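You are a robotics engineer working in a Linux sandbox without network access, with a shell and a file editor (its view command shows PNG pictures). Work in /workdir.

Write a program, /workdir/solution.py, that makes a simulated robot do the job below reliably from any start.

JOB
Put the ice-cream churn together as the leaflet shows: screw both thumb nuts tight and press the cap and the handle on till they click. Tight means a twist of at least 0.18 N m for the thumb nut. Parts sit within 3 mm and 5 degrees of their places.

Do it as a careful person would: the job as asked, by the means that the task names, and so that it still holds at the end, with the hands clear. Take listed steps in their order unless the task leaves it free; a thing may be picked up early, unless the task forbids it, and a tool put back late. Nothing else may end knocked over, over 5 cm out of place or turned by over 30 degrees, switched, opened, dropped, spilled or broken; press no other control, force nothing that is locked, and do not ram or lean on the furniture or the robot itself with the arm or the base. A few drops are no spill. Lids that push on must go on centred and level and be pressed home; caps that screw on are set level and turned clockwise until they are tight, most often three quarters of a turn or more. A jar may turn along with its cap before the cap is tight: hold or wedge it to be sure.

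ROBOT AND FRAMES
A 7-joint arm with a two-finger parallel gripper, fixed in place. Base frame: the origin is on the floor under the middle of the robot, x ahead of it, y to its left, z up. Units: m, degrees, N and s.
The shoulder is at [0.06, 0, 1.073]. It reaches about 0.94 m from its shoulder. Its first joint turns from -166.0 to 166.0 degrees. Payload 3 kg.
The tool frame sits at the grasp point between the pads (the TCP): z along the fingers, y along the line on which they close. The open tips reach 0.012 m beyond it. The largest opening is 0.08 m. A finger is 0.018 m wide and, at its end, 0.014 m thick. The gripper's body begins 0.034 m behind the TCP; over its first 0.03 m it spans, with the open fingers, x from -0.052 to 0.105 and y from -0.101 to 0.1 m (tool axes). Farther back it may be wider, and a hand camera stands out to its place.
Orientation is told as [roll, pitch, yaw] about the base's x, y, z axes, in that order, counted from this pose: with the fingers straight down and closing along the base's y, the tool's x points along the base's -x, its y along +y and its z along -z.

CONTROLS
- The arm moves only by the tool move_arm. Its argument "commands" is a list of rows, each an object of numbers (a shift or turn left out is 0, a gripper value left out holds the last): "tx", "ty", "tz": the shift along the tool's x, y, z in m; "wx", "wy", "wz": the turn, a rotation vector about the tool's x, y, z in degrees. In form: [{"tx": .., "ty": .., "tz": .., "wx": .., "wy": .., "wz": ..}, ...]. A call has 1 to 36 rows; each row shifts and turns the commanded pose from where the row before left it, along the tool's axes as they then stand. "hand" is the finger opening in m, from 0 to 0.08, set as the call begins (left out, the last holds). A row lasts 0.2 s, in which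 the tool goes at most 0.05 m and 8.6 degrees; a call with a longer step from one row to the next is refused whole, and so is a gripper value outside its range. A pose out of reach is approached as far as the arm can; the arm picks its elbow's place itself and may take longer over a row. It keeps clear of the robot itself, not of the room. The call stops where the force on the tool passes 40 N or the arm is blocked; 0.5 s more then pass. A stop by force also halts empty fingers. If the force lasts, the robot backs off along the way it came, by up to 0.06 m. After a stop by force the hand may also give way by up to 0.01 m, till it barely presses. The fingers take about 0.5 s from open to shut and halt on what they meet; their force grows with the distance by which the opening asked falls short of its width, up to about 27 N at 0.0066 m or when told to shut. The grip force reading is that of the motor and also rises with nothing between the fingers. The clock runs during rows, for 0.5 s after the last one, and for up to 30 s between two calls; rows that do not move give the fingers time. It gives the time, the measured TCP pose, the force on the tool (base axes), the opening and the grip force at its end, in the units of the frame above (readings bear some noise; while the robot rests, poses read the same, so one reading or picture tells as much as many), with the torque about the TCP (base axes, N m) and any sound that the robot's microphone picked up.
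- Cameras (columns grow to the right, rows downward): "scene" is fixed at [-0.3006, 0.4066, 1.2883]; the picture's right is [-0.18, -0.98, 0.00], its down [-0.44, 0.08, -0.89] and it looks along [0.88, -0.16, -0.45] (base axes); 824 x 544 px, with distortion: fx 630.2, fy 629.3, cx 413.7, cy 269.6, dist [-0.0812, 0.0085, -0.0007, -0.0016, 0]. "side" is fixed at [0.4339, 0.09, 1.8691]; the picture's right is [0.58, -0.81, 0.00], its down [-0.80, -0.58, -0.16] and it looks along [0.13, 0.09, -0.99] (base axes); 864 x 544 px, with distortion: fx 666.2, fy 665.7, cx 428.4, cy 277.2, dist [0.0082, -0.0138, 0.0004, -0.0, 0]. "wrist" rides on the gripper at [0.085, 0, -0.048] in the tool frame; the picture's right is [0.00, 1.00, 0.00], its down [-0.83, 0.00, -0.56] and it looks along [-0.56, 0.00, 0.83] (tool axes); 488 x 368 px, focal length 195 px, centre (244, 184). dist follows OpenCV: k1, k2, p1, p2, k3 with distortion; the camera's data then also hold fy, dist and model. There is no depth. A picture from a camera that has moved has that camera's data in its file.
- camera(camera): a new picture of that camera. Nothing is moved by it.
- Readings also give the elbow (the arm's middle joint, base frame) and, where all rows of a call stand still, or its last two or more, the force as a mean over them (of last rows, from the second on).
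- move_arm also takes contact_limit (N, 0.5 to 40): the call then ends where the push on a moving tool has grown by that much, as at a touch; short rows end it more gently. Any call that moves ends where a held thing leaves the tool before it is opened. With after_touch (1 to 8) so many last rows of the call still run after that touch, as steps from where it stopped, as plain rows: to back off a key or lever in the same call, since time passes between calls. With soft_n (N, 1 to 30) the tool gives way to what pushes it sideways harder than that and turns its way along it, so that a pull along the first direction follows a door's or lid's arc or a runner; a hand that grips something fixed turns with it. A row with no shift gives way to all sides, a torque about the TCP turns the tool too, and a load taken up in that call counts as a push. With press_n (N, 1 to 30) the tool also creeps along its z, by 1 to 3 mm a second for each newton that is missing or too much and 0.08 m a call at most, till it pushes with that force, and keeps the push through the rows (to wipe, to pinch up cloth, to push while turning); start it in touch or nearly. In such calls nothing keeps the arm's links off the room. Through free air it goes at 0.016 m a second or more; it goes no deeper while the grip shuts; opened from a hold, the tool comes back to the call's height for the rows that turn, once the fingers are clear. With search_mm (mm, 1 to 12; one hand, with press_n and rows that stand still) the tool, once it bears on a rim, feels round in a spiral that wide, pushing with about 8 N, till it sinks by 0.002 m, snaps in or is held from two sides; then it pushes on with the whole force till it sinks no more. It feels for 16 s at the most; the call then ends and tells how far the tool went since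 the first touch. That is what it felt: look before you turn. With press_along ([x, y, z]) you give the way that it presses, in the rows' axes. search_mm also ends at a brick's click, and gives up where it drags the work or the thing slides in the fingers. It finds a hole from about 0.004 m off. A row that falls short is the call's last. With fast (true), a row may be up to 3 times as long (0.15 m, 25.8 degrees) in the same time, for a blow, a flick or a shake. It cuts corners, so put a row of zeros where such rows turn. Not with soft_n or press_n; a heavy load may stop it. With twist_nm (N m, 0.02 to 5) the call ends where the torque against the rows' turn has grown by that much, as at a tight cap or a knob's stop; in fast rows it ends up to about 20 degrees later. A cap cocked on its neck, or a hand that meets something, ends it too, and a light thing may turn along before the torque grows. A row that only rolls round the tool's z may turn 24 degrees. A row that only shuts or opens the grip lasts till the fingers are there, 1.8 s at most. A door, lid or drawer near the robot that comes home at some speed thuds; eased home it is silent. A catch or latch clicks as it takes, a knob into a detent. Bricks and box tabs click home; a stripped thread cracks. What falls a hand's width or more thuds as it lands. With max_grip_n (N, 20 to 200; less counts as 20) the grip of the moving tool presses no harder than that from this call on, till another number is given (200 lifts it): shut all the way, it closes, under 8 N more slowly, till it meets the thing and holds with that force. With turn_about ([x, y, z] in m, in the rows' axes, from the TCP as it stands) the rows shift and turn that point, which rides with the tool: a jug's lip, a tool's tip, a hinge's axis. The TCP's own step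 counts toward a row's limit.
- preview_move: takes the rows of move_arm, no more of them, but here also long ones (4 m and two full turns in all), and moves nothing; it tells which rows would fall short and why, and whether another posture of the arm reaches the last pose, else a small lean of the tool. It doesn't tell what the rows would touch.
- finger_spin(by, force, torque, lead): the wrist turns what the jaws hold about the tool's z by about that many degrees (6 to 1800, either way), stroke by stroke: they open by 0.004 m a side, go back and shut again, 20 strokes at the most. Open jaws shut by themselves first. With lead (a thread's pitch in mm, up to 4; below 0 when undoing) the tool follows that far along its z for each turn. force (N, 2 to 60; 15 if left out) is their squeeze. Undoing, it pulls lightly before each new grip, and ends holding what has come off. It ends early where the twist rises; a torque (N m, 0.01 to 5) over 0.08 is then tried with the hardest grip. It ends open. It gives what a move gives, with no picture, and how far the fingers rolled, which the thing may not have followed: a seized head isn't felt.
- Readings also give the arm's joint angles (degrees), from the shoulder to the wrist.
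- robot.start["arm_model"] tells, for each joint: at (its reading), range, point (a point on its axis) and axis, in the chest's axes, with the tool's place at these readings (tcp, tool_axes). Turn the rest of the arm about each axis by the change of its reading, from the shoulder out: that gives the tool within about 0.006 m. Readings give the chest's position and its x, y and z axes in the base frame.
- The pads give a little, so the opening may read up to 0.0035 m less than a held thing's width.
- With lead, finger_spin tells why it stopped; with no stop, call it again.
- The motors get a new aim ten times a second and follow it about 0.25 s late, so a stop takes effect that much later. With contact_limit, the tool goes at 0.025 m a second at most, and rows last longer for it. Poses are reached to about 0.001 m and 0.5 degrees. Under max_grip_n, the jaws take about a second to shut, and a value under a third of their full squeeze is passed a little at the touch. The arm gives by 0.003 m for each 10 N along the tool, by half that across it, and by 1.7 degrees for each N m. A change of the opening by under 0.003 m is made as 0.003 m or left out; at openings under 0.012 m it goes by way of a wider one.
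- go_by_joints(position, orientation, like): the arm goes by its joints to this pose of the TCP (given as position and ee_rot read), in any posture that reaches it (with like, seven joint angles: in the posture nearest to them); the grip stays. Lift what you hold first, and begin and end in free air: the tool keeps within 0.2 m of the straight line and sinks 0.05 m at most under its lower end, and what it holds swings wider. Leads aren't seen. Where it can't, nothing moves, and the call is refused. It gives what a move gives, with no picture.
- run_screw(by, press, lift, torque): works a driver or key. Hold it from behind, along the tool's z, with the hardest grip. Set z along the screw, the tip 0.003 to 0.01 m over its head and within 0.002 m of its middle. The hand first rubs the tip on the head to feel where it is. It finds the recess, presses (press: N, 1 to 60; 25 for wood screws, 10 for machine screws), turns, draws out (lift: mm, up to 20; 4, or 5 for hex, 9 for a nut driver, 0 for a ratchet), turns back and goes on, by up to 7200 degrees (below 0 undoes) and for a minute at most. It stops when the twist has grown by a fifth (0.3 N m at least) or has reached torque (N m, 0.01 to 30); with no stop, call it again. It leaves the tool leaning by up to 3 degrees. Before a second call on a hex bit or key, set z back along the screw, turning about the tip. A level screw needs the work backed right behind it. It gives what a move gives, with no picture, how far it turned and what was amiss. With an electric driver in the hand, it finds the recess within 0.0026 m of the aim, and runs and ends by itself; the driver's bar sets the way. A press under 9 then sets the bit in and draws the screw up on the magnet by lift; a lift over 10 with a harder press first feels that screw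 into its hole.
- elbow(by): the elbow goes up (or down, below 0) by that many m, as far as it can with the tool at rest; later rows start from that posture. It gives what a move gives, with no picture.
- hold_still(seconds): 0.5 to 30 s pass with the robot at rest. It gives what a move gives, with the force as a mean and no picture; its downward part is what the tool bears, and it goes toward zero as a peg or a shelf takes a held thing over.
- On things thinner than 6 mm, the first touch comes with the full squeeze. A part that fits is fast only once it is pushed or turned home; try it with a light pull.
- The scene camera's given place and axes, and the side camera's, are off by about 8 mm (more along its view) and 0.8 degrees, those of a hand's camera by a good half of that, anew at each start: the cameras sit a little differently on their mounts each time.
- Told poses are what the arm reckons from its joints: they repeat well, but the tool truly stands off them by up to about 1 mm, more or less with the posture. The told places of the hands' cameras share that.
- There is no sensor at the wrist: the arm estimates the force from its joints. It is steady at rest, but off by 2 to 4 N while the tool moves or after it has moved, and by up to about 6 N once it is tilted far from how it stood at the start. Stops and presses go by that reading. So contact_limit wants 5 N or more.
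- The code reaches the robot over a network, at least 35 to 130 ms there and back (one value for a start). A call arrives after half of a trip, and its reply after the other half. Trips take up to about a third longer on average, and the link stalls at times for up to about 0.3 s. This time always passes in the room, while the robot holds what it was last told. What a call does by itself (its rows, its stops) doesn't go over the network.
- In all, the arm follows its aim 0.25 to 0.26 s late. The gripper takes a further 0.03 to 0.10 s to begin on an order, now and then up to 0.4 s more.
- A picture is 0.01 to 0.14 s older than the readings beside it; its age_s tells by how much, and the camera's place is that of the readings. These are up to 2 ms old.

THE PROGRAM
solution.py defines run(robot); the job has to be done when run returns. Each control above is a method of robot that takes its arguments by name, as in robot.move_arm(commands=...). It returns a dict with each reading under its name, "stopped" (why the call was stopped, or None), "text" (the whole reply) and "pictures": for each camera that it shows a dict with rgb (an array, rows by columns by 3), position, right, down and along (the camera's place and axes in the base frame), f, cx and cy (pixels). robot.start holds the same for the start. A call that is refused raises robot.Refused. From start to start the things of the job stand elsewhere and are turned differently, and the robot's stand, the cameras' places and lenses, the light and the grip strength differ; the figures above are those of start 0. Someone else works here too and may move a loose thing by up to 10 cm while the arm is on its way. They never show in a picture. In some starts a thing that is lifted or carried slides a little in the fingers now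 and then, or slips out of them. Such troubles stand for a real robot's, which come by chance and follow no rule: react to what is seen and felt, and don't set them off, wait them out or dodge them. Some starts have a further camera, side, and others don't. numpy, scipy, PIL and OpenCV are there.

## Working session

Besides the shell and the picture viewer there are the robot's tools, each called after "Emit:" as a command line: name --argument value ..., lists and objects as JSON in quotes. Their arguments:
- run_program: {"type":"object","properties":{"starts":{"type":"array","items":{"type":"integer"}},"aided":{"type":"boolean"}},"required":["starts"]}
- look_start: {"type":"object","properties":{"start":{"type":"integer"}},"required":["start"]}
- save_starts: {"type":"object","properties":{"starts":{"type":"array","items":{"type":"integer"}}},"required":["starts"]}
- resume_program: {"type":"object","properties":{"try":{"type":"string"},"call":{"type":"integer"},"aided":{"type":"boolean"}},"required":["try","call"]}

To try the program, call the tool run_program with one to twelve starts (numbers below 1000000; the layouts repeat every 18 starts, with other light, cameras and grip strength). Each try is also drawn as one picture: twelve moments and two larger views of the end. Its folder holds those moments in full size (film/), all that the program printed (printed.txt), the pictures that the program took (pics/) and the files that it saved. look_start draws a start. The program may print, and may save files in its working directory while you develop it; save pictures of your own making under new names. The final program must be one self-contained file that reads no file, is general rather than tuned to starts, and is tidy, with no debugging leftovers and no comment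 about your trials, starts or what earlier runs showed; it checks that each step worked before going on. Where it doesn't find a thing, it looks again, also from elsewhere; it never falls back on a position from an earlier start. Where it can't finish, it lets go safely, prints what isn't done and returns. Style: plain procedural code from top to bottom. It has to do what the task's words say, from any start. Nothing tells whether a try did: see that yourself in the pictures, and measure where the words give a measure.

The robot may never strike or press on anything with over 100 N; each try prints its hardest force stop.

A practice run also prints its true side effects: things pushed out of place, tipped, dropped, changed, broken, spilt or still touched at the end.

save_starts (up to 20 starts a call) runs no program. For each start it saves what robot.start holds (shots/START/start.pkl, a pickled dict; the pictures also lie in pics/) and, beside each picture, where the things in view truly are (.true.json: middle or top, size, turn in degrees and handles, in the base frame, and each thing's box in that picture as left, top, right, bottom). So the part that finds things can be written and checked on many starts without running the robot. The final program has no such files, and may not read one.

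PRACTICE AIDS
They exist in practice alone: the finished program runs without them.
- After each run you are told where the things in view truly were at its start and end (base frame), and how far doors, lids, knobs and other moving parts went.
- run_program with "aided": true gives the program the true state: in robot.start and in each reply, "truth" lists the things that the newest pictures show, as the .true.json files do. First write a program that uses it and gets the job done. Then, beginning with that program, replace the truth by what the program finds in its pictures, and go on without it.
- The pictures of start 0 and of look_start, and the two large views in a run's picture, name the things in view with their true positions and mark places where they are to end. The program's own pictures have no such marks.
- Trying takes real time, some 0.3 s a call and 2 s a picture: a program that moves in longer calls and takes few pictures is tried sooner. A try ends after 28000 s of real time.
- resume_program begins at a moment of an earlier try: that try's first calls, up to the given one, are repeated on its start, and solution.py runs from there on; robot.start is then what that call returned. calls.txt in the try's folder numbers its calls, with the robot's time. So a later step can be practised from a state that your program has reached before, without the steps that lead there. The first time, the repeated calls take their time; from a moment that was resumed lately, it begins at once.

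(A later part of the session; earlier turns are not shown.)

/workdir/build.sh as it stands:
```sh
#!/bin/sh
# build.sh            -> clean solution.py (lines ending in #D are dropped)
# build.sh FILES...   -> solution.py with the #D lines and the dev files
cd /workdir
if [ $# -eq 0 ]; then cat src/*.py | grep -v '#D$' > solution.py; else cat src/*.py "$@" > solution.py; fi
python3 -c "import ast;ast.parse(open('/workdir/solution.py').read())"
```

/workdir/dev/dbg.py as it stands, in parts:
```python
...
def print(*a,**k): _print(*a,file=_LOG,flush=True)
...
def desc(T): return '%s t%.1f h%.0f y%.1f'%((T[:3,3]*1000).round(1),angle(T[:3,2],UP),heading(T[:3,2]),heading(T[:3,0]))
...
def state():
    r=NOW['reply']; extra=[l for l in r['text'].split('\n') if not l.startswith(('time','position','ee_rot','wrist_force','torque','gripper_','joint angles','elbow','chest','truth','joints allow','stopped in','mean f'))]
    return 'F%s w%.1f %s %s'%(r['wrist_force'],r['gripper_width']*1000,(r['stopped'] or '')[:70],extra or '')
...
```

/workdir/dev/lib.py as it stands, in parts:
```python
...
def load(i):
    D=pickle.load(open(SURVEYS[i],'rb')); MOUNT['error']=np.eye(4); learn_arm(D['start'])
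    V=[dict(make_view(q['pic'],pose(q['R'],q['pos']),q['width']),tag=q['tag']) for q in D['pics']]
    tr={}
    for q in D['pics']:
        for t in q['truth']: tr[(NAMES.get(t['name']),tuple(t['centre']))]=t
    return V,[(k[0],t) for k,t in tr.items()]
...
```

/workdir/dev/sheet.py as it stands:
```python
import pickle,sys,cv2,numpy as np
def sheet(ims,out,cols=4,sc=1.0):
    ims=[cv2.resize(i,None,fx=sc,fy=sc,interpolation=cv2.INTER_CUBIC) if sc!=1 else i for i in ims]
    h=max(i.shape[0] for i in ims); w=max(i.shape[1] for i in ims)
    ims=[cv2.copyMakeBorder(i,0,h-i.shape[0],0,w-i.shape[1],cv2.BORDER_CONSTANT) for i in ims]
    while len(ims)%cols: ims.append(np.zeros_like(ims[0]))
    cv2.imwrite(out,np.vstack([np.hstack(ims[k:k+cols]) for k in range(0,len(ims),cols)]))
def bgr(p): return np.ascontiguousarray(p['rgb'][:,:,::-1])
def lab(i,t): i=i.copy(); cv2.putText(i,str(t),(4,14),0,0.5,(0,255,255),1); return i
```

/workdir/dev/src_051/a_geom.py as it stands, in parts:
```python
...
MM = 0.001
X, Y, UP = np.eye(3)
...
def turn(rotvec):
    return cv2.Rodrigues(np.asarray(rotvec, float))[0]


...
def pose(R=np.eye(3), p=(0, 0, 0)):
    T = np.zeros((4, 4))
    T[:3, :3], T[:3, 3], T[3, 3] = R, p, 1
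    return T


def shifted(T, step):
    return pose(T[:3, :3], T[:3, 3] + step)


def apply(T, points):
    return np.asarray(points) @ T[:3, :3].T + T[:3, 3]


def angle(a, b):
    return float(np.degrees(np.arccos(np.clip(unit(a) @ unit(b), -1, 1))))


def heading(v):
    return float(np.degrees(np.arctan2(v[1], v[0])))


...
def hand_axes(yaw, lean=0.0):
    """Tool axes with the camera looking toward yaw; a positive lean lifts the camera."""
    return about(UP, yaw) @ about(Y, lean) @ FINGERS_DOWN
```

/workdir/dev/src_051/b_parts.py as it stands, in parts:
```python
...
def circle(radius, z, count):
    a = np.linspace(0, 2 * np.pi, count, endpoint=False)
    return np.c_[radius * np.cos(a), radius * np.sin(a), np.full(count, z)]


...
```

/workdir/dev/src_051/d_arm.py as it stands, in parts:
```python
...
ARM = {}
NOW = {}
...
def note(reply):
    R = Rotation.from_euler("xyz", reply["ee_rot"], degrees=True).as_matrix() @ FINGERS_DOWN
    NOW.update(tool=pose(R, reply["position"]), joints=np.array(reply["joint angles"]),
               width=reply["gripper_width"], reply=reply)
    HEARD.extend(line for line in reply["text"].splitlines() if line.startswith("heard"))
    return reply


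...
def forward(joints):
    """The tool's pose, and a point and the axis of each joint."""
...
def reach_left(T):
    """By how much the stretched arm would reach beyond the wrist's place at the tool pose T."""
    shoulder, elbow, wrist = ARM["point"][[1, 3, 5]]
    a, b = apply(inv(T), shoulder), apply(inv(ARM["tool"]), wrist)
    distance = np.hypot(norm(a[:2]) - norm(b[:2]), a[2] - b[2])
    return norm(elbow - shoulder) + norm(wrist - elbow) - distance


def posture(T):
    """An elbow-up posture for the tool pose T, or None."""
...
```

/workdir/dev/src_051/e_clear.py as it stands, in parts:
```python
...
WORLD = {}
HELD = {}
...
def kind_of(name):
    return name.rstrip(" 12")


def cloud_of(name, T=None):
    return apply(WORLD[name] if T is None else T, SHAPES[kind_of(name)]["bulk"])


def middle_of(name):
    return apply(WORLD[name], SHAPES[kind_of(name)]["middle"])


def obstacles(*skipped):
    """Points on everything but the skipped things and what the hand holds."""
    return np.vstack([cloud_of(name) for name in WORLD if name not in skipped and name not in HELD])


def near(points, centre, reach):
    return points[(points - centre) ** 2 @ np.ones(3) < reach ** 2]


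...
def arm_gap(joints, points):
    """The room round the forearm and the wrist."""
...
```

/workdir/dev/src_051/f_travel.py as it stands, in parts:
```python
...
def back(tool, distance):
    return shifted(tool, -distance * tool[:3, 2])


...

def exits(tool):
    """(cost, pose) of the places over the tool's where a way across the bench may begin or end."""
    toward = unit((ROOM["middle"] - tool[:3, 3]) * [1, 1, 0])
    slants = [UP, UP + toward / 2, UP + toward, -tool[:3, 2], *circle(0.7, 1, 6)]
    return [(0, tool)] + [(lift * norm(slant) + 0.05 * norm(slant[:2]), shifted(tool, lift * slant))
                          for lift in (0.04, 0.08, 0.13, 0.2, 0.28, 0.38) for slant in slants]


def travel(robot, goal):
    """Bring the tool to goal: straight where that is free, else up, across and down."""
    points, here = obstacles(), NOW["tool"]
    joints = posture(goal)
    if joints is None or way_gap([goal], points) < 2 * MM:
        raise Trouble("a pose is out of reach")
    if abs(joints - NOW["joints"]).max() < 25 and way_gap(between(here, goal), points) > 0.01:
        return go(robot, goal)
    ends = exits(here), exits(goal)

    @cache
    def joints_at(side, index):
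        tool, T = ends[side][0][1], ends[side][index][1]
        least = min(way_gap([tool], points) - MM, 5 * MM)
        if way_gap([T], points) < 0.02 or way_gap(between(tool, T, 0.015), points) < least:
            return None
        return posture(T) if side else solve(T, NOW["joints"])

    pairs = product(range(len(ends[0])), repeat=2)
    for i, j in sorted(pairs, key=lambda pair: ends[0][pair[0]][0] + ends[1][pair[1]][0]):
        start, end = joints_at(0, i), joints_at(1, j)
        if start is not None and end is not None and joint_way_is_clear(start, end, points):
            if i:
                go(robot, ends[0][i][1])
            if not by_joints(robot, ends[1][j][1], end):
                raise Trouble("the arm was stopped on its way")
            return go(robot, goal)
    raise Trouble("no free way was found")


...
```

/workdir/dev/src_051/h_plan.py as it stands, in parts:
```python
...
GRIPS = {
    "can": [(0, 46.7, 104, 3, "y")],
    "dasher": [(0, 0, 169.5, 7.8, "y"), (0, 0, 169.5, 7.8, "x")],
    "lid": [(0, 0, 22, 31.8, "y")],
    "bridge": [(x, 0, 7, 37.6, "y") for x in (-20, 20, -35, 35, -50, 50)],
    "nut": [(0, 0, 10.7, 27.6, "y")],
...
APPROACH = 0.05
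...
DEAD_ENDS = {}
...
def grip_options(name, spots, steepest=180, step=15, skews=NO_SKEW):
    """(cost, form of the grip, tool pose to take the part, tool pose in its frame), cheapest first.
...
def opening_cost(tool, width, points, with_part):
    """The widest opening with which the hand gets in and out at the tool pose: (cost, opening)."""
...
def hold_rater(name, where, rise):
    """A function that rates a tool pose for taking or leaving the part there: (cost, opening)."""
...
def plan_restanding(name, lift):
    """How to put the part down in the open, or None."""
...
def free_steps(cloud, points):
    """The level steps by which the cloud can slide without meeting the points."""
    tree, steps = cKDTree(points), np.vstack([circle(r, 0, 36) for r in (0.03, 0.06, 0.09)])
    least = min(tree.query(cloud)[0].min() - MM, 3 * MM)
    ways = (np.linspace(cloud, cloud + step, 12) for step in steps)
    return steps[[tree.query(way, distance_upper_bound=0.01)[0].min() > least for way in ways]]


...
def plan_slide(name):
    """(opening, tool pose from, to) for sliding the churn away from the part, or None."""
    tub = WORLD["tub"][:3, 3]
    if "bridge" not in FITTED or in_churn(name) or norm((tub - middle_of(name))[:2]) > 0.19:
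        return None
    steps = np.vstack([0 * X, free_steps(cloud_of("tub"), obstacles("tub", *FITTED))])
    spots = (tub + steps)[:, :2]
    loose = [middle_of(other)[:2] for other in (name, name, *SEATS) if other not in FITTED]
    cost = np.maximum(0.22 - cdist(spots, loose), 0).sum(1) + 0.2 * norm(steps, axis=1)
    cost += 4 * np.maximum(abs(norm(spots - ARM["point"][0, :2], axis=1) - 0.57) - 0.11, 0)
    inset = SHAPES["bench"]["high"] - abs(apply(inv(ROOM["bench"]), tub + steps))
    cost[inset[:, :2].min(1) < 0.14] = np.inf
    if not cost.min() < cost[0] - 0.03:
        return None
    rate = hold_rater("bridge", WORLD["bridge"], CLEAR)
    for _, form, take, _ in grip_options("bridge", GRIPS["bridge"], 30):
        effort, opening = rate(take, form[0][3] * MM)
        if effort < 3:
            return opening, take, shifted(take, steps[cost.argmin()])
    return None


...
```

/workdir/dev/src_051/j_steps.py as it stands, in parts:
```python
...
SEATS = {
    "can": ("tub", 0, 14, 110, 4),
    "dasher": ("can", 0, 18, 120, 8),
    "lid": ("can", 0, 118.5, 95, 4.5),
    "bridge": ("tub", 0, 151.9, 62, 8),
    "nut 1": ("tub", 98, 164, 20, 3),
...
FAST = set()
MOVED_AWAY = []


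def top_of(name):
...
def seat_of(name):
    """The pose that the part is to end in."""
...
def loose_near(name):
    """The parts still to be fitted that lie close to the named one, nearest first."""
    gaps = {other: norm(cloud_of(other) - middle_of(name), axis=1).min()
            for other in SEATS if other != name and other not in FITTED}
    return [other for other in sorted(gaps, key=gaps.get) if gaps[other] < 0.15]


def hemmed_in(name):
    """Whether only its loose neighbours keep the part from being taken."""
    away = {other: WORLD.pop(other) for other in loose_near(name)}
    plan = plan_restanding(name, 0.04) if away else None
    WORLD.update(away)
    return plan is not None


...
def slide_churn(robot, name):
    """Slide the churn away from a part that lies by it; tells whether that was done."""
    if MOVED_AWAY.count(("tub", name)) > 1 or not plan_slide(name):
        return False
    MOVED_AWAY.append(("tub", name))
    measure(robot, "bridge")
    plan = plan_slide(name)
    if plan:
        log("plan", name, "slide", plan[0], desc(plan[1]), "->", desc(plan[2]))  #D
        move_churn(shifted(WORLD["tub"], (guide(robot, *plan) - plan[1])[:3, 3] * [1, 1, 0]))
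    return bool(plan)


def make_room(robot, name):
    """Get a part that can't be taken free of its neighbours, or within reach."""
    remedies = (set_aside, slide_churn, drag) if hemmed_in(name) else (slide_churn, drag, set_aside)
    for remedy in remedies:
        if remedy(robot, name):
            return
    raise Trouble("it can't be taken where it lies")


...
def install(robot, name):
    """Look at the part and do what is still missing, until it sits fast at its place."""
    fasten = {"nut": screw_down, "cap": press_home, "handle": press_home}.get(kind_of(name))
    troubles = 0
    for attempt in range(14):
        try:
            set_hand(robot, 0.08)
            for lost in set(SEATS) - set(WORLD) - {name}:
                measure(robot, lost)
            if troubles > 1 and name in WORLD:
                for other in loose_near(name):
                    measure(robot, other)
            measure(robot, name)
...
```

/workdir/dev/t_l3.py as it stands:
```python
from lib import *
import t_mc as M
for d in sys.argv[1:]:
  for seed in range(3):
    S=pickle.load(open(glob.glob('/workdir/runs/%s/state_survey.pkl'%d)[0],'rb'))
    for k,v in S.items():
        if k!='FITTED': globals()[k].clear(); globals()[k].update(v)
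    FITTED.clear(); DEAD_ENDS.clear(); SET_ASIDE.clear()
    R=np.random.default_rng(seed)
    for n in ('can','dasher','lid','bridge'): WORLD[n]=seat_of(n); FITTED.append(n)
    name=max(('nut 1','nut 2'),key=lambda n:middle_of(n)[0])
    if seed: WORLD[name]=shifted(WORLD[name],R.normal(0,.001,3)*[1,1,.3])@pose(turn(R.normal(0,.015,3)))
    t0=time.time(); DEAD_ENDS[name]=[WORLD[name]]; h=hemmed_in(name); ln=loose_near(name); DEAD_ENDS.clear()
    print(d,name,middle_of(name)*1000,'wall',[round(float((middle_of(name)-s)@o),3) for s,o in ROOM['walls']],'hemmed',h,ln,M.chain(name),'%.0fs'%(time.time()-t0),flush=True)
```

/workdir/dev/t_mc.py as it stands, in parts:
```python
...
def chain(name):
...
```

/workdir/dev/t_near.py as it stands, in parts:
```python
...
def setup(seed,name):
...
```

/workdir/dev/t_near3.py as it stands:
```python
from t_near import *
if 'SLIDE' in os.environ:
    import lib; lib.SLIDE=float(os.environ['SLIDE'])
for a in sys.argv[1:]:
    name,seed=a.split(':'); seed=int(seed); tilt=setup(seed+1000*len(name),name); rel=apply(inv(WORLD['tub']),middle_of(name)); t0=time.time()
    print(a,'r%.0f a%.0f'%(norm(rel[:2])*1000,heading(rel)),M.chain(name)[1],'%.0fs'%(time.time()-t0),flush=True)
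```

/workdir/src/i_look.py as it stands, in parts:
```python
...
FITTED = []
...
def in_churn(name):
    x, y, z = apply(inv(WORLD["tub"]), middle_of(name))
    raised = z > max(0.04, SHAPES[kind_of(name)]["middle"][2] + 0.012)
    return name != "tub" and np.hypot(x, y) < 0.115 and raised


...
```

```bash
cd /workdir; cat > dev/x10.py <<'E'
MODE='same'
def xrun(robot):
    S=pickle.load(open('/workdir/runs/037_start73/state_cap.pkl','rb'))
    for k,v in S.items():
        if k!='FITTED': globals()[k].update(v)
    note(robot.hold_still(seconds=.5))
    def show(tag):
        r=robot.camera(camera='scene'); _print(tag,desc(NOW['tool']),NOW['joints'],[(t['centre'],t['yaw']) for t in r['truth'] if 'tub' in t['name']],state())
    show('start')
    B=pose(hand_axes(-45,68.8),[.33975,.44267,.81919]); A=NOW['tool']
    _print(desc(B))
    WORLD['handle'][:3,3]
    HELD['handle']=inv(pose(A[:3,:3],[.85211,-.04836,.75844]))@WORLD['handle']
    global by_joints
    bj=by_joints
    def by_joints(robot,T,q):
        _print('joints',NOW['joints'],'->',q,desc(T)); t=NOW['reply']['time']
        if MODE=='same': ok=bj(robot,T,q)
        else:
            for s in np.linspace(NOW['joints'],q,9)[1:]: ok=bj(robot,forward(s)[0],s); show('piece')
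        _print('took',NOW['reply']['time']-t); show('after'); return ok
    travel(robot,B); show('end')
E
./build.sh dev/dbg.py dev/x10.py
```

```text
(no output)
```

Emit:
resume_program --try "051_start127" --call 626 --aided true

```text
start 127: the program ran to its end; ended at 1418 s after 2 calls; force stops 0; side effects: churn handle is still touched; picture: runs/052_start127/film.png
truly, at the start (base frame, m): churn tub middle [0.581, 0.334, 0.829], turned -51.0 degrees; churn can middle [0.458, 0.203, 0.796], turned -146.0 degrees; churn dasher middle [0.372, 0.582, 0.843], turned -46.0 degrees; can lid middle [0.361, 0.432, 0.764], turned 32.0 degrees; churn bridge middle [0.906, 0.114, 0.756], turned -21.0 degrees; white bush middle [0.813, 0.071, 0.76], turned -45.0 degrees; red crank middle [0.701, 0.018, 0.765], turned -136.0 degrees; thumb nut middle [0.678, 0.217, 0.752], turned 15.0 degrees; thumb nut middle [0.513, 0.129, 0.748], turned 148.0 degrees; shaft cap middle [0.589, 0.145, 0.748], turned 162.0 degrees; crank handle middle [0.838, -0.045, 0.752], turned -119.0 degrees; crank board middle [0.742, 0.099, 0.75], turned -45.0 degrees
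truly, at the end (base frame, m): churn tub middle [0.581, 0.333, 0.829], turned -50.0 degrees; churn can middle [0.581, 0.334, 0.81], turned 174.0 degrees; churn dasher middle [0.581, 0.333, 0.851], turned -50.0 degrees; can lid middle [0.581, 0.333, 0.872], turned 15.0 degrees; churn bridge middle [0.581, 0.333, 0.898], turned -51.0 degrees; white bush middle [0.581, 0.333, 0.904], turned -17.0 degrees; red crank middle [0.6, 0.31, 0.929], turned -50.0 degrees; thumb nut middle [0.518, 0.408, 0.912], turned 5.0 degrees; thumb nut middle [0.643, 0.257, 0.912], turned 150.0 degrees; shaft cap middle [0.581, 0.333, 0.943], turned 174.0 degrees; crank handle middle [0.837, -0.045, 0.872], turned -120.0 degrees; crank board middle [0.742, 0.099, 0.75], turned -45.0 degrees
start [851.1 -48.3 875.8] t178.7 h164 y-11.9 [  -4.4   63.8    1.8   46.2   -1.4   71.2 -171.2] [([0.581, 0.333, 0.829], -50.0)] F[0.2, -0.1, 1.7] w24.3  
[339.8 442.7 819.2] t111.2 h135 y135.0
.get('xrun') or _run)(robot)
         ~~~~~~~~~~~~~~~~~~~~~~~~~~~~~~~^^^^^^^
  File "solution.py", line 2306, in xrun
    travel(robot,B); show('end')
    ~~~~~~^^^^^^^^^
  File "solution.py", line 698, in travel
    raise Trouble("a pose is out of reach")
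<run_path>.Trouble: a pose is out of reach
```

```bash
cd /workdir; sed -i 's/hand_axes(-45,68.8)/hand_axes(135,68.8)/' dev/x10.py; ./build.sh dev/dbg.py dev/x10.py; grep -c xrun solution.py
```

```text
2
```

Emit:
resume_program --try "051_start127" --call 626 --aided true

```text
start 127: the program ran to its end; ended at 1427 s after 6 calls; force stops 0; side effects: churn handle is still touched; picture: runs/053_start127/film.png
truly, at the start (base frame, m): churn tub middle [0.581, 0.334, 0.829], turned -51.0 degrees; churn can middle [0.458, 0.203, 0.796], turned -146.0 degrees; churn dasher middle [0.372, 0.582, 0.843], turned -46.0 degrees; can lid middle [0.361, 0.432, 0.764], turned 32.0 degrees; churn bridge middle [0.906, 0.114, 0.756], turned -21.0 degrees; white bush middle [0.813, 0.071, 0.76], turned -45.0 degrees; red crank middle [0.701, 0.018, 0.765], turned -136.0 degrees; thumb nut middle [0.678, 0.217, 0.752], turned 15.0 degrees; thumb nut middle [0.513, 0.129, 0.748], turned 148.0 degrees; shaft cap middle [0.589, 0.145, 0.748], turned 162.0 degrees; crank handle middle [0.838, -0.045, 0.752], turned -119.0 degrees; crank board middle [0.742, 0.099, 0.75], turned -45.0 degrees
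truly, at the end (base frame, m): churn tub middle [0.514, 0.41, 0.829], turned -53.0 degrees; churn can middle [0.514, 0.411, 0.81], turned 172.0 degrees; can lid middle [0.513, 0.41, 0.872], turned 13.0 degrees; churn bridge middle [0.515, 0.41, 0.898], turned -53.0 degrees; white bush middle [0.514, 0.41, 0.904], turned -9.0 degrees; red crank middle [0.533, 0.386, 0.929], turned -50.0 degrees; thumb nut middle [0.455, 0.488, 0.912], turned 0.0 degrees; thumb nut middle [0.574, 0.332, 0.912], turned 148.0 degrees; shaft cap middle [0.515, 0.409, 0.943], turned 174.0 degrees; crank handle middle [0.339, 0.443, 0.804], turned 147.0 degrees; dasher board middle [0.339, 0.505, 0.752], turned -44.0 degrees
start [851.1 -48.3 875.8] t178.7 h164 y-11.9 [  -4.4   63.8    1.8   46.2   -1.4   71.2 -171.2] [([0.581, 0.333, 0.829], -50.0)] F[0.2, -0.1, 1.7] w24.3  
[339.8 442.7 819.2] t111.2 h-45 y-45.0
joints [  -4.4   63.8    1.8   46.2   -1.4   71.2 -171.2] -> [ 74.57  44.65  -0.1   71.81 -56.88 104.44 -53.61] [ 409.8  563.9 1019.2] t111.2 h-45 y-45.0
took 5.899999999999864
after [ 409.7  564.3 1019.7] t111.4 h-45 y-44.7 [ 75.6  44.1  -1.7  72.6 -56.1 103.4 -53.9] [([0.514, 0.41, 0.829], -53.0)] F[-0.8, 2.3, 2.2] w24.3  
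end [338.8 442.5 818.6] t111.0 h-45 y-44.9 [ 74.4  43.    1.5 105.  -53.9  87.9 -26.7] [([0.514, 0.41, 0.829], -53.0)] F[-0.3, 1.7, 2.1] w24.3
```

```bash
cd /workdir; sed -i "s/^MODE='same'/MODE='pieces'/" dev/x10.py; ./build.sh dev/dbg.py dev/x10.py
```

```text
(no output)
```

Emit:
resume_program --try "051_start127" --call 626 --aided true

```text
start 127: the program ran to its end; ended at 1433 s after 21 calls; force stops 0; side effects: churn handle is still touched; picture: runs/054_start127/film.png
truly, at the start (base frame, m): churn tub middle [0.581, 0.334, 0.829], turned -51.0 degrees; churn can middle [0.458, 0.203, 0.796], turned -146.0 degrees; churn dasher middle [0.372, 0.582, 0.843], turned -46.0 degrees; can lid middle [0.361, 0.432, 0.764], turned 32.0 degrees; churn bridge middle [0.906, 0.114, 0.756], turned -21.0 degrees; white bush middle [0.813, 0.071, 0.76], turned -45.0 degrees; red crank middle [0.701, 0.018, 0.765], turned -136.0 degrees; thumb nut middle [0.678, 0.217, 0.752], turned 15.0 degrees; thumb nut middle [0.513, 0.129, 0.748], turned 148.0 degrees; shaft cap middle [0.589, 0.145, 0.748], turned 162.0 degrees; crank handle middle [0.838, -0.045, 0.752], turned -119.0 degrees; crank board middle [0.742, 0.099, 0.75], turned -45.0 degrees
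truly, at the end (base frame, m): churn tub middle [0.581, 0.333, 0.829], turned -50.0 degrees; churn can middle [0.581, 0.334, 0.81], turned 174.0 degrees; can lid middle [0.581, 0.333, 0.872], turned 15.0 degrees; churn bridge middle [0.581, 0.333, 0.898], turned -51.0 degrees; white bush middle [0.581, 0.333, 0.904], turned -17.0 degrees; red crank middle [0.6, 0.31, 0.929], turned -50.0 degrees; thumb nut middle [0.518, 0.408, 0.912], turned 5.0 degrees; thumb nut middle [0.643, 0.257, 0.912], turned 150.0 degrees; shaft cap middle [0.581, 0.333, 0.943], turned 174.0 degrees; crank handle middle [0.339, 0.444, 0.804], turned 147.0 degrees; dasher board middle [0.348, 0.498, 0.752], turned -46.0 degrees
start [851.1 -48.3 875.8] t178.7 h164 y-11.9 [  -4.4   63.8    1.8   46.2   -1.4   71.2 -171.2] [([0.581, 0.333, 0.829], -50.0)] F[0.2, -0.1, 1.7] w24.3  
[339.8 442.7 819.2] t111.2 h-45 y-45.0
joints [  -4.4   63.8    1.8   46.2   -1.4   71.2 -171.2] -> [ 74.57  44.65  -0.1   71.81 -56.88 104.44 -53.61] [ 409.8  563.9 1019.2] t111.2 h-45 y-45.0
piece [828.4  62.5 878.7] t171.0 h-125 y-14.7 [   4.7   61.2    3.    49.7   -9.7   75.3 -156.3] [([0.581, 0.333, 0.829], -50.0)] F[0.9, -0.2, 2.8] w24.3  
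piece [792.9 162.3 885.6] t162.7 h-111 y-18.1 [  15.6   58.9    0.6   52.9  -14.6   79.3 -142. ] [([0.581, 0.333, 0.829], -50.0)] F[1.1, -0.3, 3.1] w24.3  
piece [746.1 253.1 897.5] t154.1 h-99 y-20.2 [  24.9   56.3    1.5   56.3  -22.4   83.4 -126.9] [([0.581, 0.333, 0.829], -50.0)] F[0.4, -1.2, 4.5] w24.3  
piece [692.5 332.3 913.3] t145.5 h-88 y-20.9 [  35.9   54.    -0.7   59.4  -27.8   87.3 -113. ] [([0.581, 0.333, 0.829], -50.0)] F[-0.1, 0.2, 2.4] w24.3  
piece [631.2 403.3 933.8] t136.7 h-76 y-20.5 [ 45.   51.8   0.5  62.3 -36.1  92.  -97.9] [([0.581, 0.333, 0.829], -50.0)] F[-0.2, 2.2, 1.8] w24.3  
piece [563.7 465.5 958.9] t128.2 h-66 y-21.0 [ 55.7  49.3  -1.2  65.7 -42.1  95.6 -83.4] [([0.581, 0.333, 0.829], -50.0)] F[-1.5, 1.2, 2.4] w24.3  
piece [489.6 519.2 987.3] t119.7 h-55 y-25.1 [ 64.6  46.9   0.2  68.8 -50.  100.2 -68.4] [([0.581, 0.333, 0.829], -50.0)] F[-0.1, 1.4, 2.2] w24.3  
piece [ 410.4  563.7 1019.1] t111.1 h-45 y-44.5 [ 74.9  44.6  -0.8  71.9 -56.6 104.2 -53.9] [([0.581, 0.333, 0.829], -50.0)] F[-0.7, 2.4, 1.7] w24.3  
took 12.0
after [ 410.4  563.7 1019.1] t111.1 h-45 y-44.5 [ 74.9  44.6  -0.8  71.9 -56.6 104.2 -53.9] [([0.581, 0.333, 0.829], -50.0)] F[-0.7, 2.4, 1.7] w24.3  
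end [339.1 443.7 818.8] t111.2 h-45 y-45.9 [ 73.7  42.8   2.4 105.3 -54.7  87.8 -26.1] [([0.581, 0.333, 0.829], -50.0)] F[-2.1, 2.7, 3.1] w24.3
```

View /workdir/runs/053_start127/film.png

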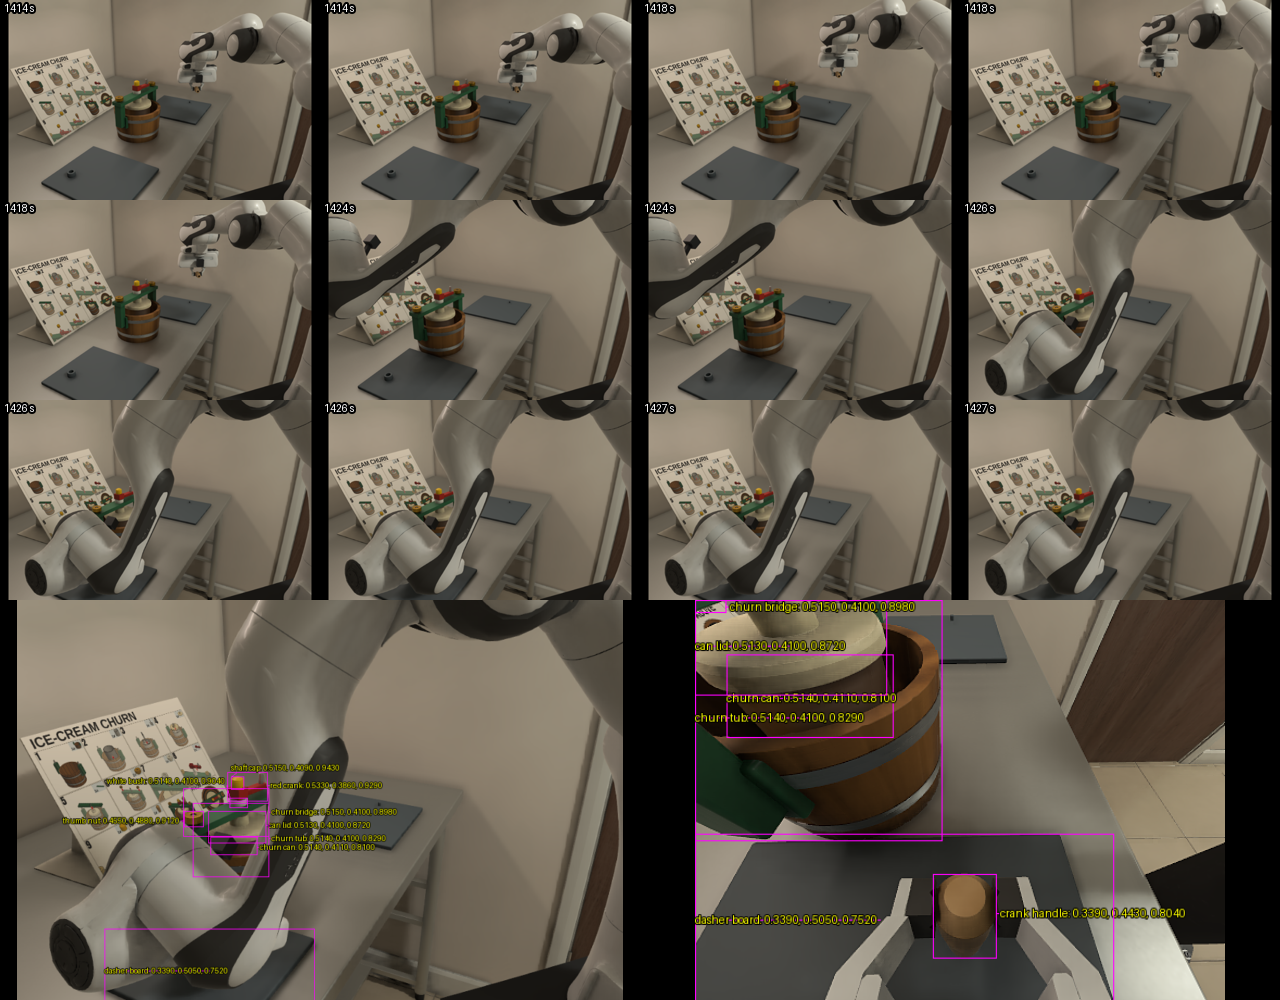

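```bash
cd /workdir; python3 - <<'E'
def sub(p,old,new):
    s=open(p).read(); assert old in s,old; open(p,'w').write(s.replace(old,new))
sub('src/f_travel.py','''def exits(tool):''','''def waypoints(start, end):
    """Postures between the two, so close together that the hand can't cut the joints' curve."""
    way = np.array([apply(forward(q)[0], [0 * UP, -0.15 * UP]) for q in np.linspace(start, end, 5)])
    bulge = norm(way - np.linspace(way[0], way[-1], 5), axis=-1).max()
    count = int(max(np.sqrt(bulge / (7 * MM)), abs(end - start).max() / 170))
    return np.linspace(start, end, count + 2)[1:-1]


def exits(tool):''')
sub('src/f_travel.py','''            if not by_joints(robot, ends[1][j][1], end):
''','''            legs = [(forward(q)[0], q) for q in waypoints(start, end)] + [(ends[1][j][1], end)]
            if not all(by_joints(robot, *leg) for leg in legs):
''')
sub('src/j_steps.py','''    """Whether only its loose neighbours keep the part from being taken."""
    away = {other: WORLD.pop(other) for other in loose_near(name)}
    plan = plan_restanding(name, 0.04) if away else None
    WORLD.update(away)
    return plan is not None
''','''    """Whether its loose neighbours are in the way of a grip that would else do for the part."""
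    with_them = hold_rater(name, WORLD[name], 0.04)
    away = {other: WORLD.pop(other) for other in loose_near(name)}
    without = hold_rater(name, WORLD[name], 0.04)
    WORLD.update(away)
    options = grip_options(name, GRIPS[kind_of(name)]) if away else []
    takes = ((take, form[0][3] * MM) for _, form, take, _ in options)
    return any(without(*take)[0] < np.inf and with_them(*take)[0] == np.inf for take in takes)
''')
sub('src/j_steps.py','''    """Get a part that can't be taken free of its neighbours, or within reach."""
    remedies = (set_aside, slide_churn, drag) if hemmed_in(name) else (slide_churn, drag, set_aside)
    for remedy in remedies:
        if remedy(robot, name):
            return
''','''    """Get a part free of its neighbours, or within reach; a remedy tried twice yields its turn."""
    remedies = (set_aside, slide_churn, drag) if hemmed_in(name) else (slide_churn, drag, set_aside)
    for remedy in sorted(remedies, key=lambda remedy: TRIED.count((remedy, name)) // 2):
        if remedy(robot, name):
            return TRIED.append((remedy, name))
''')
sub('src/j_steps.py','''            return TRIED.append((remedy, name))
''','''            TRIED.append((remedy, name))
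            return
''')
sub('src/j_steps.py','MOVED_AWAY = []\n','MOVED_AWAY = []\nTRIED = []\n')
sub('src/j_steps.py','for attempt in range(14):','for attempt in range(30):')
E
cd dev; cat > t_l4.py <<'E'
from lib import *
import t_near as N
if sys.argv[1]=='far':
  for d in ('050_start201','043_start93','030_start57','025_start39'):
   for seed in range(2):
    S=pickle.load(open(glob.glob('/workdir/runs/%s/state_survey.pkl'%d)[0],'rb'))
    for k,v in S.items():
        if k!='FITTED': globals()[k].clear(); globals()[k].update(v)
    FITTED.clear(); DEAD_ENDS.clear(); R=np.random.default_rng(seed)
    for n in ('can','dasher','lid','bridge'): WORLD[n]=seat_of(n); FITTED.append(n)
    name=max(('nut 1','nut 2'),key=lambda n:middle_of(n)[0])
    if seed: WORLD[name]=shifted(WORLD[name],R.normal(0,.001,3)*[1,1,.3])@pose(turn(R.normal(0,.015,3)))
    t0=time.time(); h=hemmed_in(name); t1=time.time()-t0
    for o in ('handle','crank'): WORLD[o]=shifted(WORLD[o],np.array([-.55,.38,0])+(o=='crank')*np.array([-.1,.1,0]))
    print(d,middle_of(name)*1000,'hemmed',h,'%.0fs'%t1,'after aside:',N.M.chain(name),flush=True)
else:
  for name,seed in [('nut 2',i) for i in range(4)]+[('cap',i) for i in range(3)]:
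    N.setup(seed+1000*len(name),name); t0=time.time(); print(name,seed,loose_near(name),hemmed_in(name),'%.0fs'%(time.time()-t0),flush=True)
E
(OMP_NUM_THREADS=1 timeout 100 python3 t_l4.py far > /tmp/a.txt 2>&1 & (OMP_NUM_THREADS=1 python3 t_127.py | grep -v '^    '; OMP_NUM_THREADS=1 timeout 80 python3 t_l4.py near) > /tmp/b.txt 2>&1; wait); cat /tmp/a.txt /tmp/b.txt
```

```text
050_start201 [929.04 153.43 747.5 ] hemmed False 1s after aside: (True, ' drag90[231. 142.] D7(-8>-10)')
050_start201 [929.21 154.18 747.6 ] hemmed False 1s after aside: (True, ' R10(w28 44>45 t0) D1(0>0)')
043_start93 [927.99 152.91 747.17] hemmed False 1s after aside: (True, ' drag90[227. 154.] D6(-11>-15)')
043_start93 [928.47 153.6  747.26] hemmed False 1s after aside: (True, ' drag90[231. 142.] D6(-11>-15)')
030_start57 [928.6  152.9  747.16] hemmed False 1s after aside: (True, ' R11(w28 45>45 t0) D1(0>0)')
030_start57 [928.76 153.77 747.26] hemmed True 1s after aside: (True, ' D11(46>45)')
025_start39 [930.13 151.49 748.43] hemmed False 1s after aside: (True, ' drag90[232. 142.] D5(-12>-15)')
025_start39 [930.66 152.3  748.5 ] hemmed False 1s after aside: (True, ' drag90[231. 143.] D5(-11>-15)')
[852.11 -48.36 798.44] tilt 178.6 hd 164.4 yaw -12.0 [339.75 442.67 819.19] tilt 111.2 hd -45.1 yaw -44.8
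[  -3.54   72.92    0.04   40.9     0.29   67.6  -171.69] [ 75.85  42.74  -0.15 105.31 -53.22  86.83 -27.24] [[-164.  -99. -164.    6. -164.  -33. -209.]
 [ 164.   99.  164.  174.  164.  179.  119.]]
go [852.11 -48.36 878.44] tilt 178.6 hd 164.4 yaw -12.0
joints [  -3.54   64.65    0.03   44.25    0.29   72.51 -171.67] [  12.08   60.67    0.     49.73  -11.13   78.92 -148.08]
joints [  12.08   60.67    0.     49.73  -11.13   78.92 -148.08] [  27.7    56.69   -0.02   55.22  -22.55   85.32 -124.49]
joints [  27.7    56.69   -0.02   55.22  -22.55   85.32 -124.49] [  43.32   52.7    -0.05   60.7   -33.98   91.73 -100.9 ]
joints [  43.32   52.7    -0.05   60.7   -33.98   91.73 -100.9 ] [ 58.94  48.72  -0.08  66.18 -45.4   98.14 -77.31]
joints [ 58.94  48.72  -0.08  66.18 -45.4   98.14 -77.31] [ 74.56  44.74  -0.1   71.66 -56.82 104.55 -53.72]
go [339.75 442.67 819.19] tilt 111.2 hd -45.1 yaw -44.8
nut 2 0 [] False 0s
nut 2 1 [] False 0s
nut 2 2 [] False 0s
nut 2 3 [] False 0s
cap 0 [] False 0s
cap 1 ['handle'] True 2s
cap 2 [] False 0s
```

```bash
cd /workdir/dev; cat > t_l5.py <<'E'
from lib import *
import collections
for d in ('043_start93','025_start39'):
    S=pickle.load(open(glob.glob('/workdir/runs/%s/state_survey.pkl'%d)[0],'rb'))
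    for k,v in S.items():
        if k!='FITTED': globals()[k].clear(); globals()[k].update(v)
    FITTED.clear(); DEAD_ENDS.clear()
    for n in ('can','dasher','lid','bridge'): WORLD[n]=seat_of(n); FITTED.append(n)
    name=max(('nut 1','nut 2'),key=lambda n:middle_of(n)[0])
    for o in loose_near(name): WORLD.pop(o)
    allp=obstacles(name); pts=near(allp,WORLD[name][:3,3],.33); wp=np.vstack([pts,cloud_of(name)]); C=collections.Counter(); seen=set()
    for c,form,T,g in grip_options(name,GRIPS['nut'],180,5):
        if reach_left(T)<0: C['reach']+=1; continue
        key=(round(angle(T[:3,2],-UP)/5)*5,round(heading(T[:3,2])/5)*5,int(T[2,0]>0))
        if not opening_cost(T,.0276,pts,wp): C['room']+=1; continue
        o=[]
        for U in (T,shifted(T,.04*UP),back(T,APPROACH)):
            q=posture(U); o.append(None if q is None else (round(q[3]),round(arm_gap(q,allp)*1000)))
        C['other']+=1
        if key not in seen and key[1]%15==0: seen.add(key); print(key,form[3:],'left %.0f'%(reach_left(T)*1000),o)
    print(d,C,flush=True)
E
OMP_NUM_THREADS=1 timeout 90 python3 t_l5.py
```

```text
(30, 15, 1) (0, 9) left 1 [(33, -31), (46, 2), (63, -9)]
(35, 15, 1) (-3, 6) left 3 [(38, -38), (49, -13), (66, -29)]
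(35, 30, 1) (0, 9) left 4 [None, None, (65, 11)]
(40, 15, 1) (-3, 6) left 8 [(43, -43), (53, -24), (70, -44)]
(35, -15, 1) (-3, 9) left 1 [(30, -42), (45, -33), (61, -39)]
(40, 30, 1) (0, 9) left 8 [None, (53, 7), (64, 26)]
(40, 0, 1) (-6, 6) left 5 [(39, -34), (50, -37), (67, -27)]
(40, -15, 1) (-6, 6) left 2 [(33, -36), (46, -35), (62, -22)]
043_start93 Counter({'reach': 30024, 'room': 1775, 'other': 81})
(35, 0, 1) (0, 9) left 3 [(36, -42), (48, -29), (64, -38)]
(40, -15, 1) (-3, 6) left 0 [(26, -44), (44, -39), (61, -32)]
(35, 15, 1) (-3, 9) left 2 [(36, -32), (48, -3), (65, -16)]
(40, 0, 1) (0, 9) left 8 [(43, -38), (52, -37), (68, -36)]
(40, 15, 1) (-6, 6) left 4 [(38, -38), (49, -14), (67, -34)]
(40, 30, 1) (-6, 6) left 1 [None, None, (65, 8)]
(45, -15, 1) (-6, 6) left 3 [(33, -29), (46, -29), (62, -14)]
(45, 0, 1) (-6, 6) left 6 [(40, -27), (50, -32), (68, -26)]
(45, 15, 1) (-6, 9) left 9 [(45, -41), (54, -26), (71, -45)]
025_start39 Counter({'reach': 30446, 'room': 1853, 'other': 61})
```

```bash
cd /workdir; python3 - <<'E'
def sub(p,old,new):
    s=open(p).read(); assert old in s,old; open(p,'w').write(s.replace(old,new))
sub('src/h_plan.py','''    """(opening, tool pose from, to) for sliding the churn away from the part, or None."""
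    tub = WORLD["tub"][:3, 3]
    if "bridge" not in FITTED or in_churn(name) or norm((tub - middle_of(name))[:2]) > 0.19:
        return None
''','''    """(opening, tool pose from, to) for sliding the churn out of the way to the part, or None."""
    tub = WORLD["tub"][:3, 3]
    way = np.linspace(middle_of(name), ARM["point"][0], 60)[:, :2]
    gaps = norm(way - tub[:2], axis=1)
    if "bridge" not in FITTED or in_churn(name) or gaps.min() > 0.19:
        return None
''')
sub('src/h_plan.py','''    loose = [middle_of(other)[:2] for other in (name, name, *SEATS) if other not in FITTED]
''','''    loose = [middle_of(other)[:2] for other in SEATS if other not in FITTED]
    loose += 2 * [way[0 if gaps[0] < 0.19 else gaps.argmin()]]
''')
sub('src/h_plan.py','''    tree, steps = cKDTree(points), np.vstack([circle(r, 0, 36) for r in (0.03, 0.06, 0.09)])
''','''    tree, steps = cKDTree(points), np.vstack([circle(r * MM, 0, 36) for r in (30, 45, 60, 90)])
''')
sub('src/j_steps.py','''    """Slide the churn away from a part that lies by it; tells whether that was done."""''','''    """Slide the churn out of the arm's way to a part; tells whether that was done."""''')
E
cd dev; sed -i 's/for seed in range(3)/for seed in range(2)/; s/; DEAD_ENDS\[name\]=\[WORLD\[name\]\]//' t_l3.py
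(OMP_NUM_THREADS=1 timeout 80 python3 t_l3.py 050_start201 043_start93 > /tmp/a.txt 2>&1 &  OMP_NUM_THREADS=1 timeout 80 python3 t_l3.py 025_start39 030_start57 > /tmp/b.txt 2>&1; wait); cat /tmp/a.txt /tmp/b.txt
```

```text
050_start201 nut 1 [929.04 153.43 747.5 ] wall [0.284, 0.441] hemmed False ['handle', 'crank', 'bush'] (True, ' slide45(0) aside handle R6(w26 -7>60 t0) D12(44>45)') 13s
050_start201 nut 1 [929.21 154.18 747.6 ] wall [0.284, 0.441] hemmed False ['handle', 'crank', 'bush'] (True, ' slide45(0) aside handle R6(w26 -7>60 t0) D11(45>45)') 14s
043_start93 nut 1 [927.99 152.91 747.17] wall [0.282, 0.441] hemmed False ['handle', 'crank', 'bush'] (True, ' slide45(0) drag90[253. 155.] aside handle R7(w26 -12>55 t0) D9(42>45)') 22s
043_start93 nut 1 [928.47 153.6  747.26] wall [0.282, 0.44] hemmed False ['handle', 'crank', 'bush'] (True, ' slide45(0) aside handle R6(w26 -12>55 t0) R13(w28 45>50 t0) D0(0>0)') 17s
025_start39 nut 1 [930.13 151.49 748.43] wall [0.284, 0.441] hemmed False ['handle', 'crank', 'bush'] (True, ' slide45(0) aside handle R7(w26 -12>55 t0) aside crank R2(w24 2>0 t0) D12(44>50)') 17s
025_start39 nut 1 [930.66 152.3  748.5 ] wall [0.284, 0.44] hemmed False ['handle', 'crank', 'bush'] (True, ' slide45(0) drag30[346. 115.] aside handle R7(w26 -12>55 t0) aside crank R2(w24 2>0 t0) D10(34>40)') 24s
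030_start57 nut 1 [928.6  152.9  747.16] wall [0.282, 0.442] hemmed False ['handle', 'crank', 'bush'] (True, ' slide45(0) aside handle R6(w26 -7>60 t0) aside crank R2(w24 2>0 t0) D10(44>45)') 19s
030_start57 nut 1 [928.76 153.77 747.26] wall [0.283, 0.441] hemmed True ['handle', 'crank', 'bush'] (True, ' aside handle R7(w26 -7>60 t0) aside crank R2(w9 -2>0 t0) D11(46>45)') 14s
```

```bash
cd /workdir; sed -i 's/options = grip_options(name, GRIPS\[kind_of(name)\]) if away else \[\]/options = grip_options(name, GRIPS[kind_of(name)], 180, 5) if away else []/' src/j_steps.py; cd dev
(OMP_NUM_THREADS=1 timeout 70 python3 t_l3.py 043_start93 025_start39 > /tmp/a.txt 2>&1 &  (OMP_NUM_THREADS=1 timeout 35 python3 t_l3.py 050_start201; OMP_NUM_THREADS=1 timeout 35 python3 t_near3.py "nut 2:1" "nut 2:2" "bush:1") > /tmp/b.txt 2>&1; wait); cat /tmp/a.txt /tmp/b.txt; cd ..; ./build.sh; awk 'length>100' solution.py; grep -nE "[^.]log\(|save\(|#D|traceback|truth|open\(" solution.py; diff dev/release_051.py solution.py
```

```text
043_start93 nut 1 [927.99 152.91 747.17] wall [0.282, 0.441] hemmed False ['handle', 'crank', 'bush'] (True, ' slide45(0) drag90[253. 155.] aside handle R7(w26 -12>55 t0) D9(42>45)') 30s
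043_start93 nut 1 [928.47 153.6  747.26] wall [0.282, 0.44] hemmed False ['handle', 'crank', 'bush'] (True, ' slide45(0) aside handle R6(w26 -12>55 t0) R13(w28 45>50 t0) D0(0>0)') 21s
050_start201 nut 1 [929.04 153.43 747.5 ] wall [0.284, 0.441] hemmed False ['handle', 'crank', 'bush'] (True, ' slide45(0) aside handle R6(w26 -7>60 t0) D12(44>45)') 18s
nut 2:1 r128 a-82  D4(-15>-15) 1s
nut 2:2 r102 a-84  slide90(0) R5(w28 15>15 t90) D10(40>-50) 24s
683a684,691
> def waypoints(start, end):
>     """Postures between the two, so close together that the hand can't cut the joints' curve."""
>     way = np.array([apply(forward(q)[0], [0 * UP, -0.15 * UP]) for q in np.linspace(start, end, 5)])
>     bulge = norm(way - np.linspace(way[0], way[-1], 5), axis=-1).max()
>     count = int(max(np.sqrt(bulge / (7 * MM)), abs(end - start).max() / 170))
>     return np.linspace(start, end, count + 2)[1:-1]
> 
> 
716c724,725
<             if not by_joints(robot, ends[1][j][1], end):
---
>             legs = [(forward(q)[0], q) for q in waypoints(start, end)] + [(ends[1][j][1], end)]
>             if not all(by_joints(robot, *leg) for leg in legs):
1471c1480
<     tree, steps = cKDTree(points), np.vstack([circle(r, 0, 36) for r in (0.03, 0.06, 0.09)])
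---
>     tree, steps = cKDTree(points), np.vstack([circle(r * MM, 0, 36) for r in (30, 45, 60, 90)])
1514c1523
<     """(opening, tool pose from, to) for sliding the churn away from the part, or None."""
---
>     """(opening, tool pose from, to) for sliding the churn out of the way to the part, or None."""
1516c1525,1527
<     if "bridge" not in FITTED or in_churn(name) or norm((tub - middle_of(name))[:2]) > 0.19:
---
>     way = np.linspace(middle_of(name), ARM["point"][0], 60)[:, :2]
>     gaps = norm(way - tub[:2], axis=1)
>     if "bridge" not in FITTED or in_churn(name) or gaps.min() > 0.19:
1520c1531,1532
<     loose = [middle_of(other)[:2] for other in (name, name, *SEATS) if other not in FITTED]
---
>     loose = [middle_of(other)[:2] for other in SEATS if other not in FITTED]
>     loose += 2 * [way[0 if gaps[0] < 0.19 else gaps.argmin()]]
1947a1960
> TRIED = []
1989c2002,2003
<     """Whether only its loose neighbours keep the part from being taken."""
---
>     """Whether its loose neighbours are in the way of a grip that would else do for the part."""
>     with_them = hold_rater(name, WORLD[name], 0.04)
1991c2005
<     plan = plan_restanding(name, 0.04) if away else None
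---
>     without = hold_rater(name, WORLD[name], 0.04)
1993c2007,2009
<     return plan is not None
---
>     options = grip_options(name, GRIPS[kind_of(name)], 180, 5) if away else []
>     takes = ((take, form[0][3] * MM) for _, form, take, _ in options)
>     return any(without(*take)[0] < np.inf and with_them(*take)[0] == np.inf for take in takes)
2044c2060
<     """Slide the churn away from a part that lies by it; tells whether that was done."""
---
>     """Slide the churn out of the arm's way to a part; tells whether that was done."""
2056c2072
<     """Get a part that can't be taken free of its neighbours, or within reach."""
---
>     """Get a part free of its neighbours, or within reach; a remedy tried twice yields its turn."""
2058c2074
<     for remedy in remedies:
---
>     for remedy in sorted(remedies, key=lambda remedy: TRIED.count((remedy, name)) // 2):
2059a2076
>             TRIED.append((remedy, name))
2143c2160
<     for attempt in range(14):
---
>     for attempt in range(30):
```

```bash
cd /workdir; ./build.sh; cp solution.py dev/release_055.py; rm -rf dev/src_055; cp -r src dev/src_055
```

```text
(no output)
```

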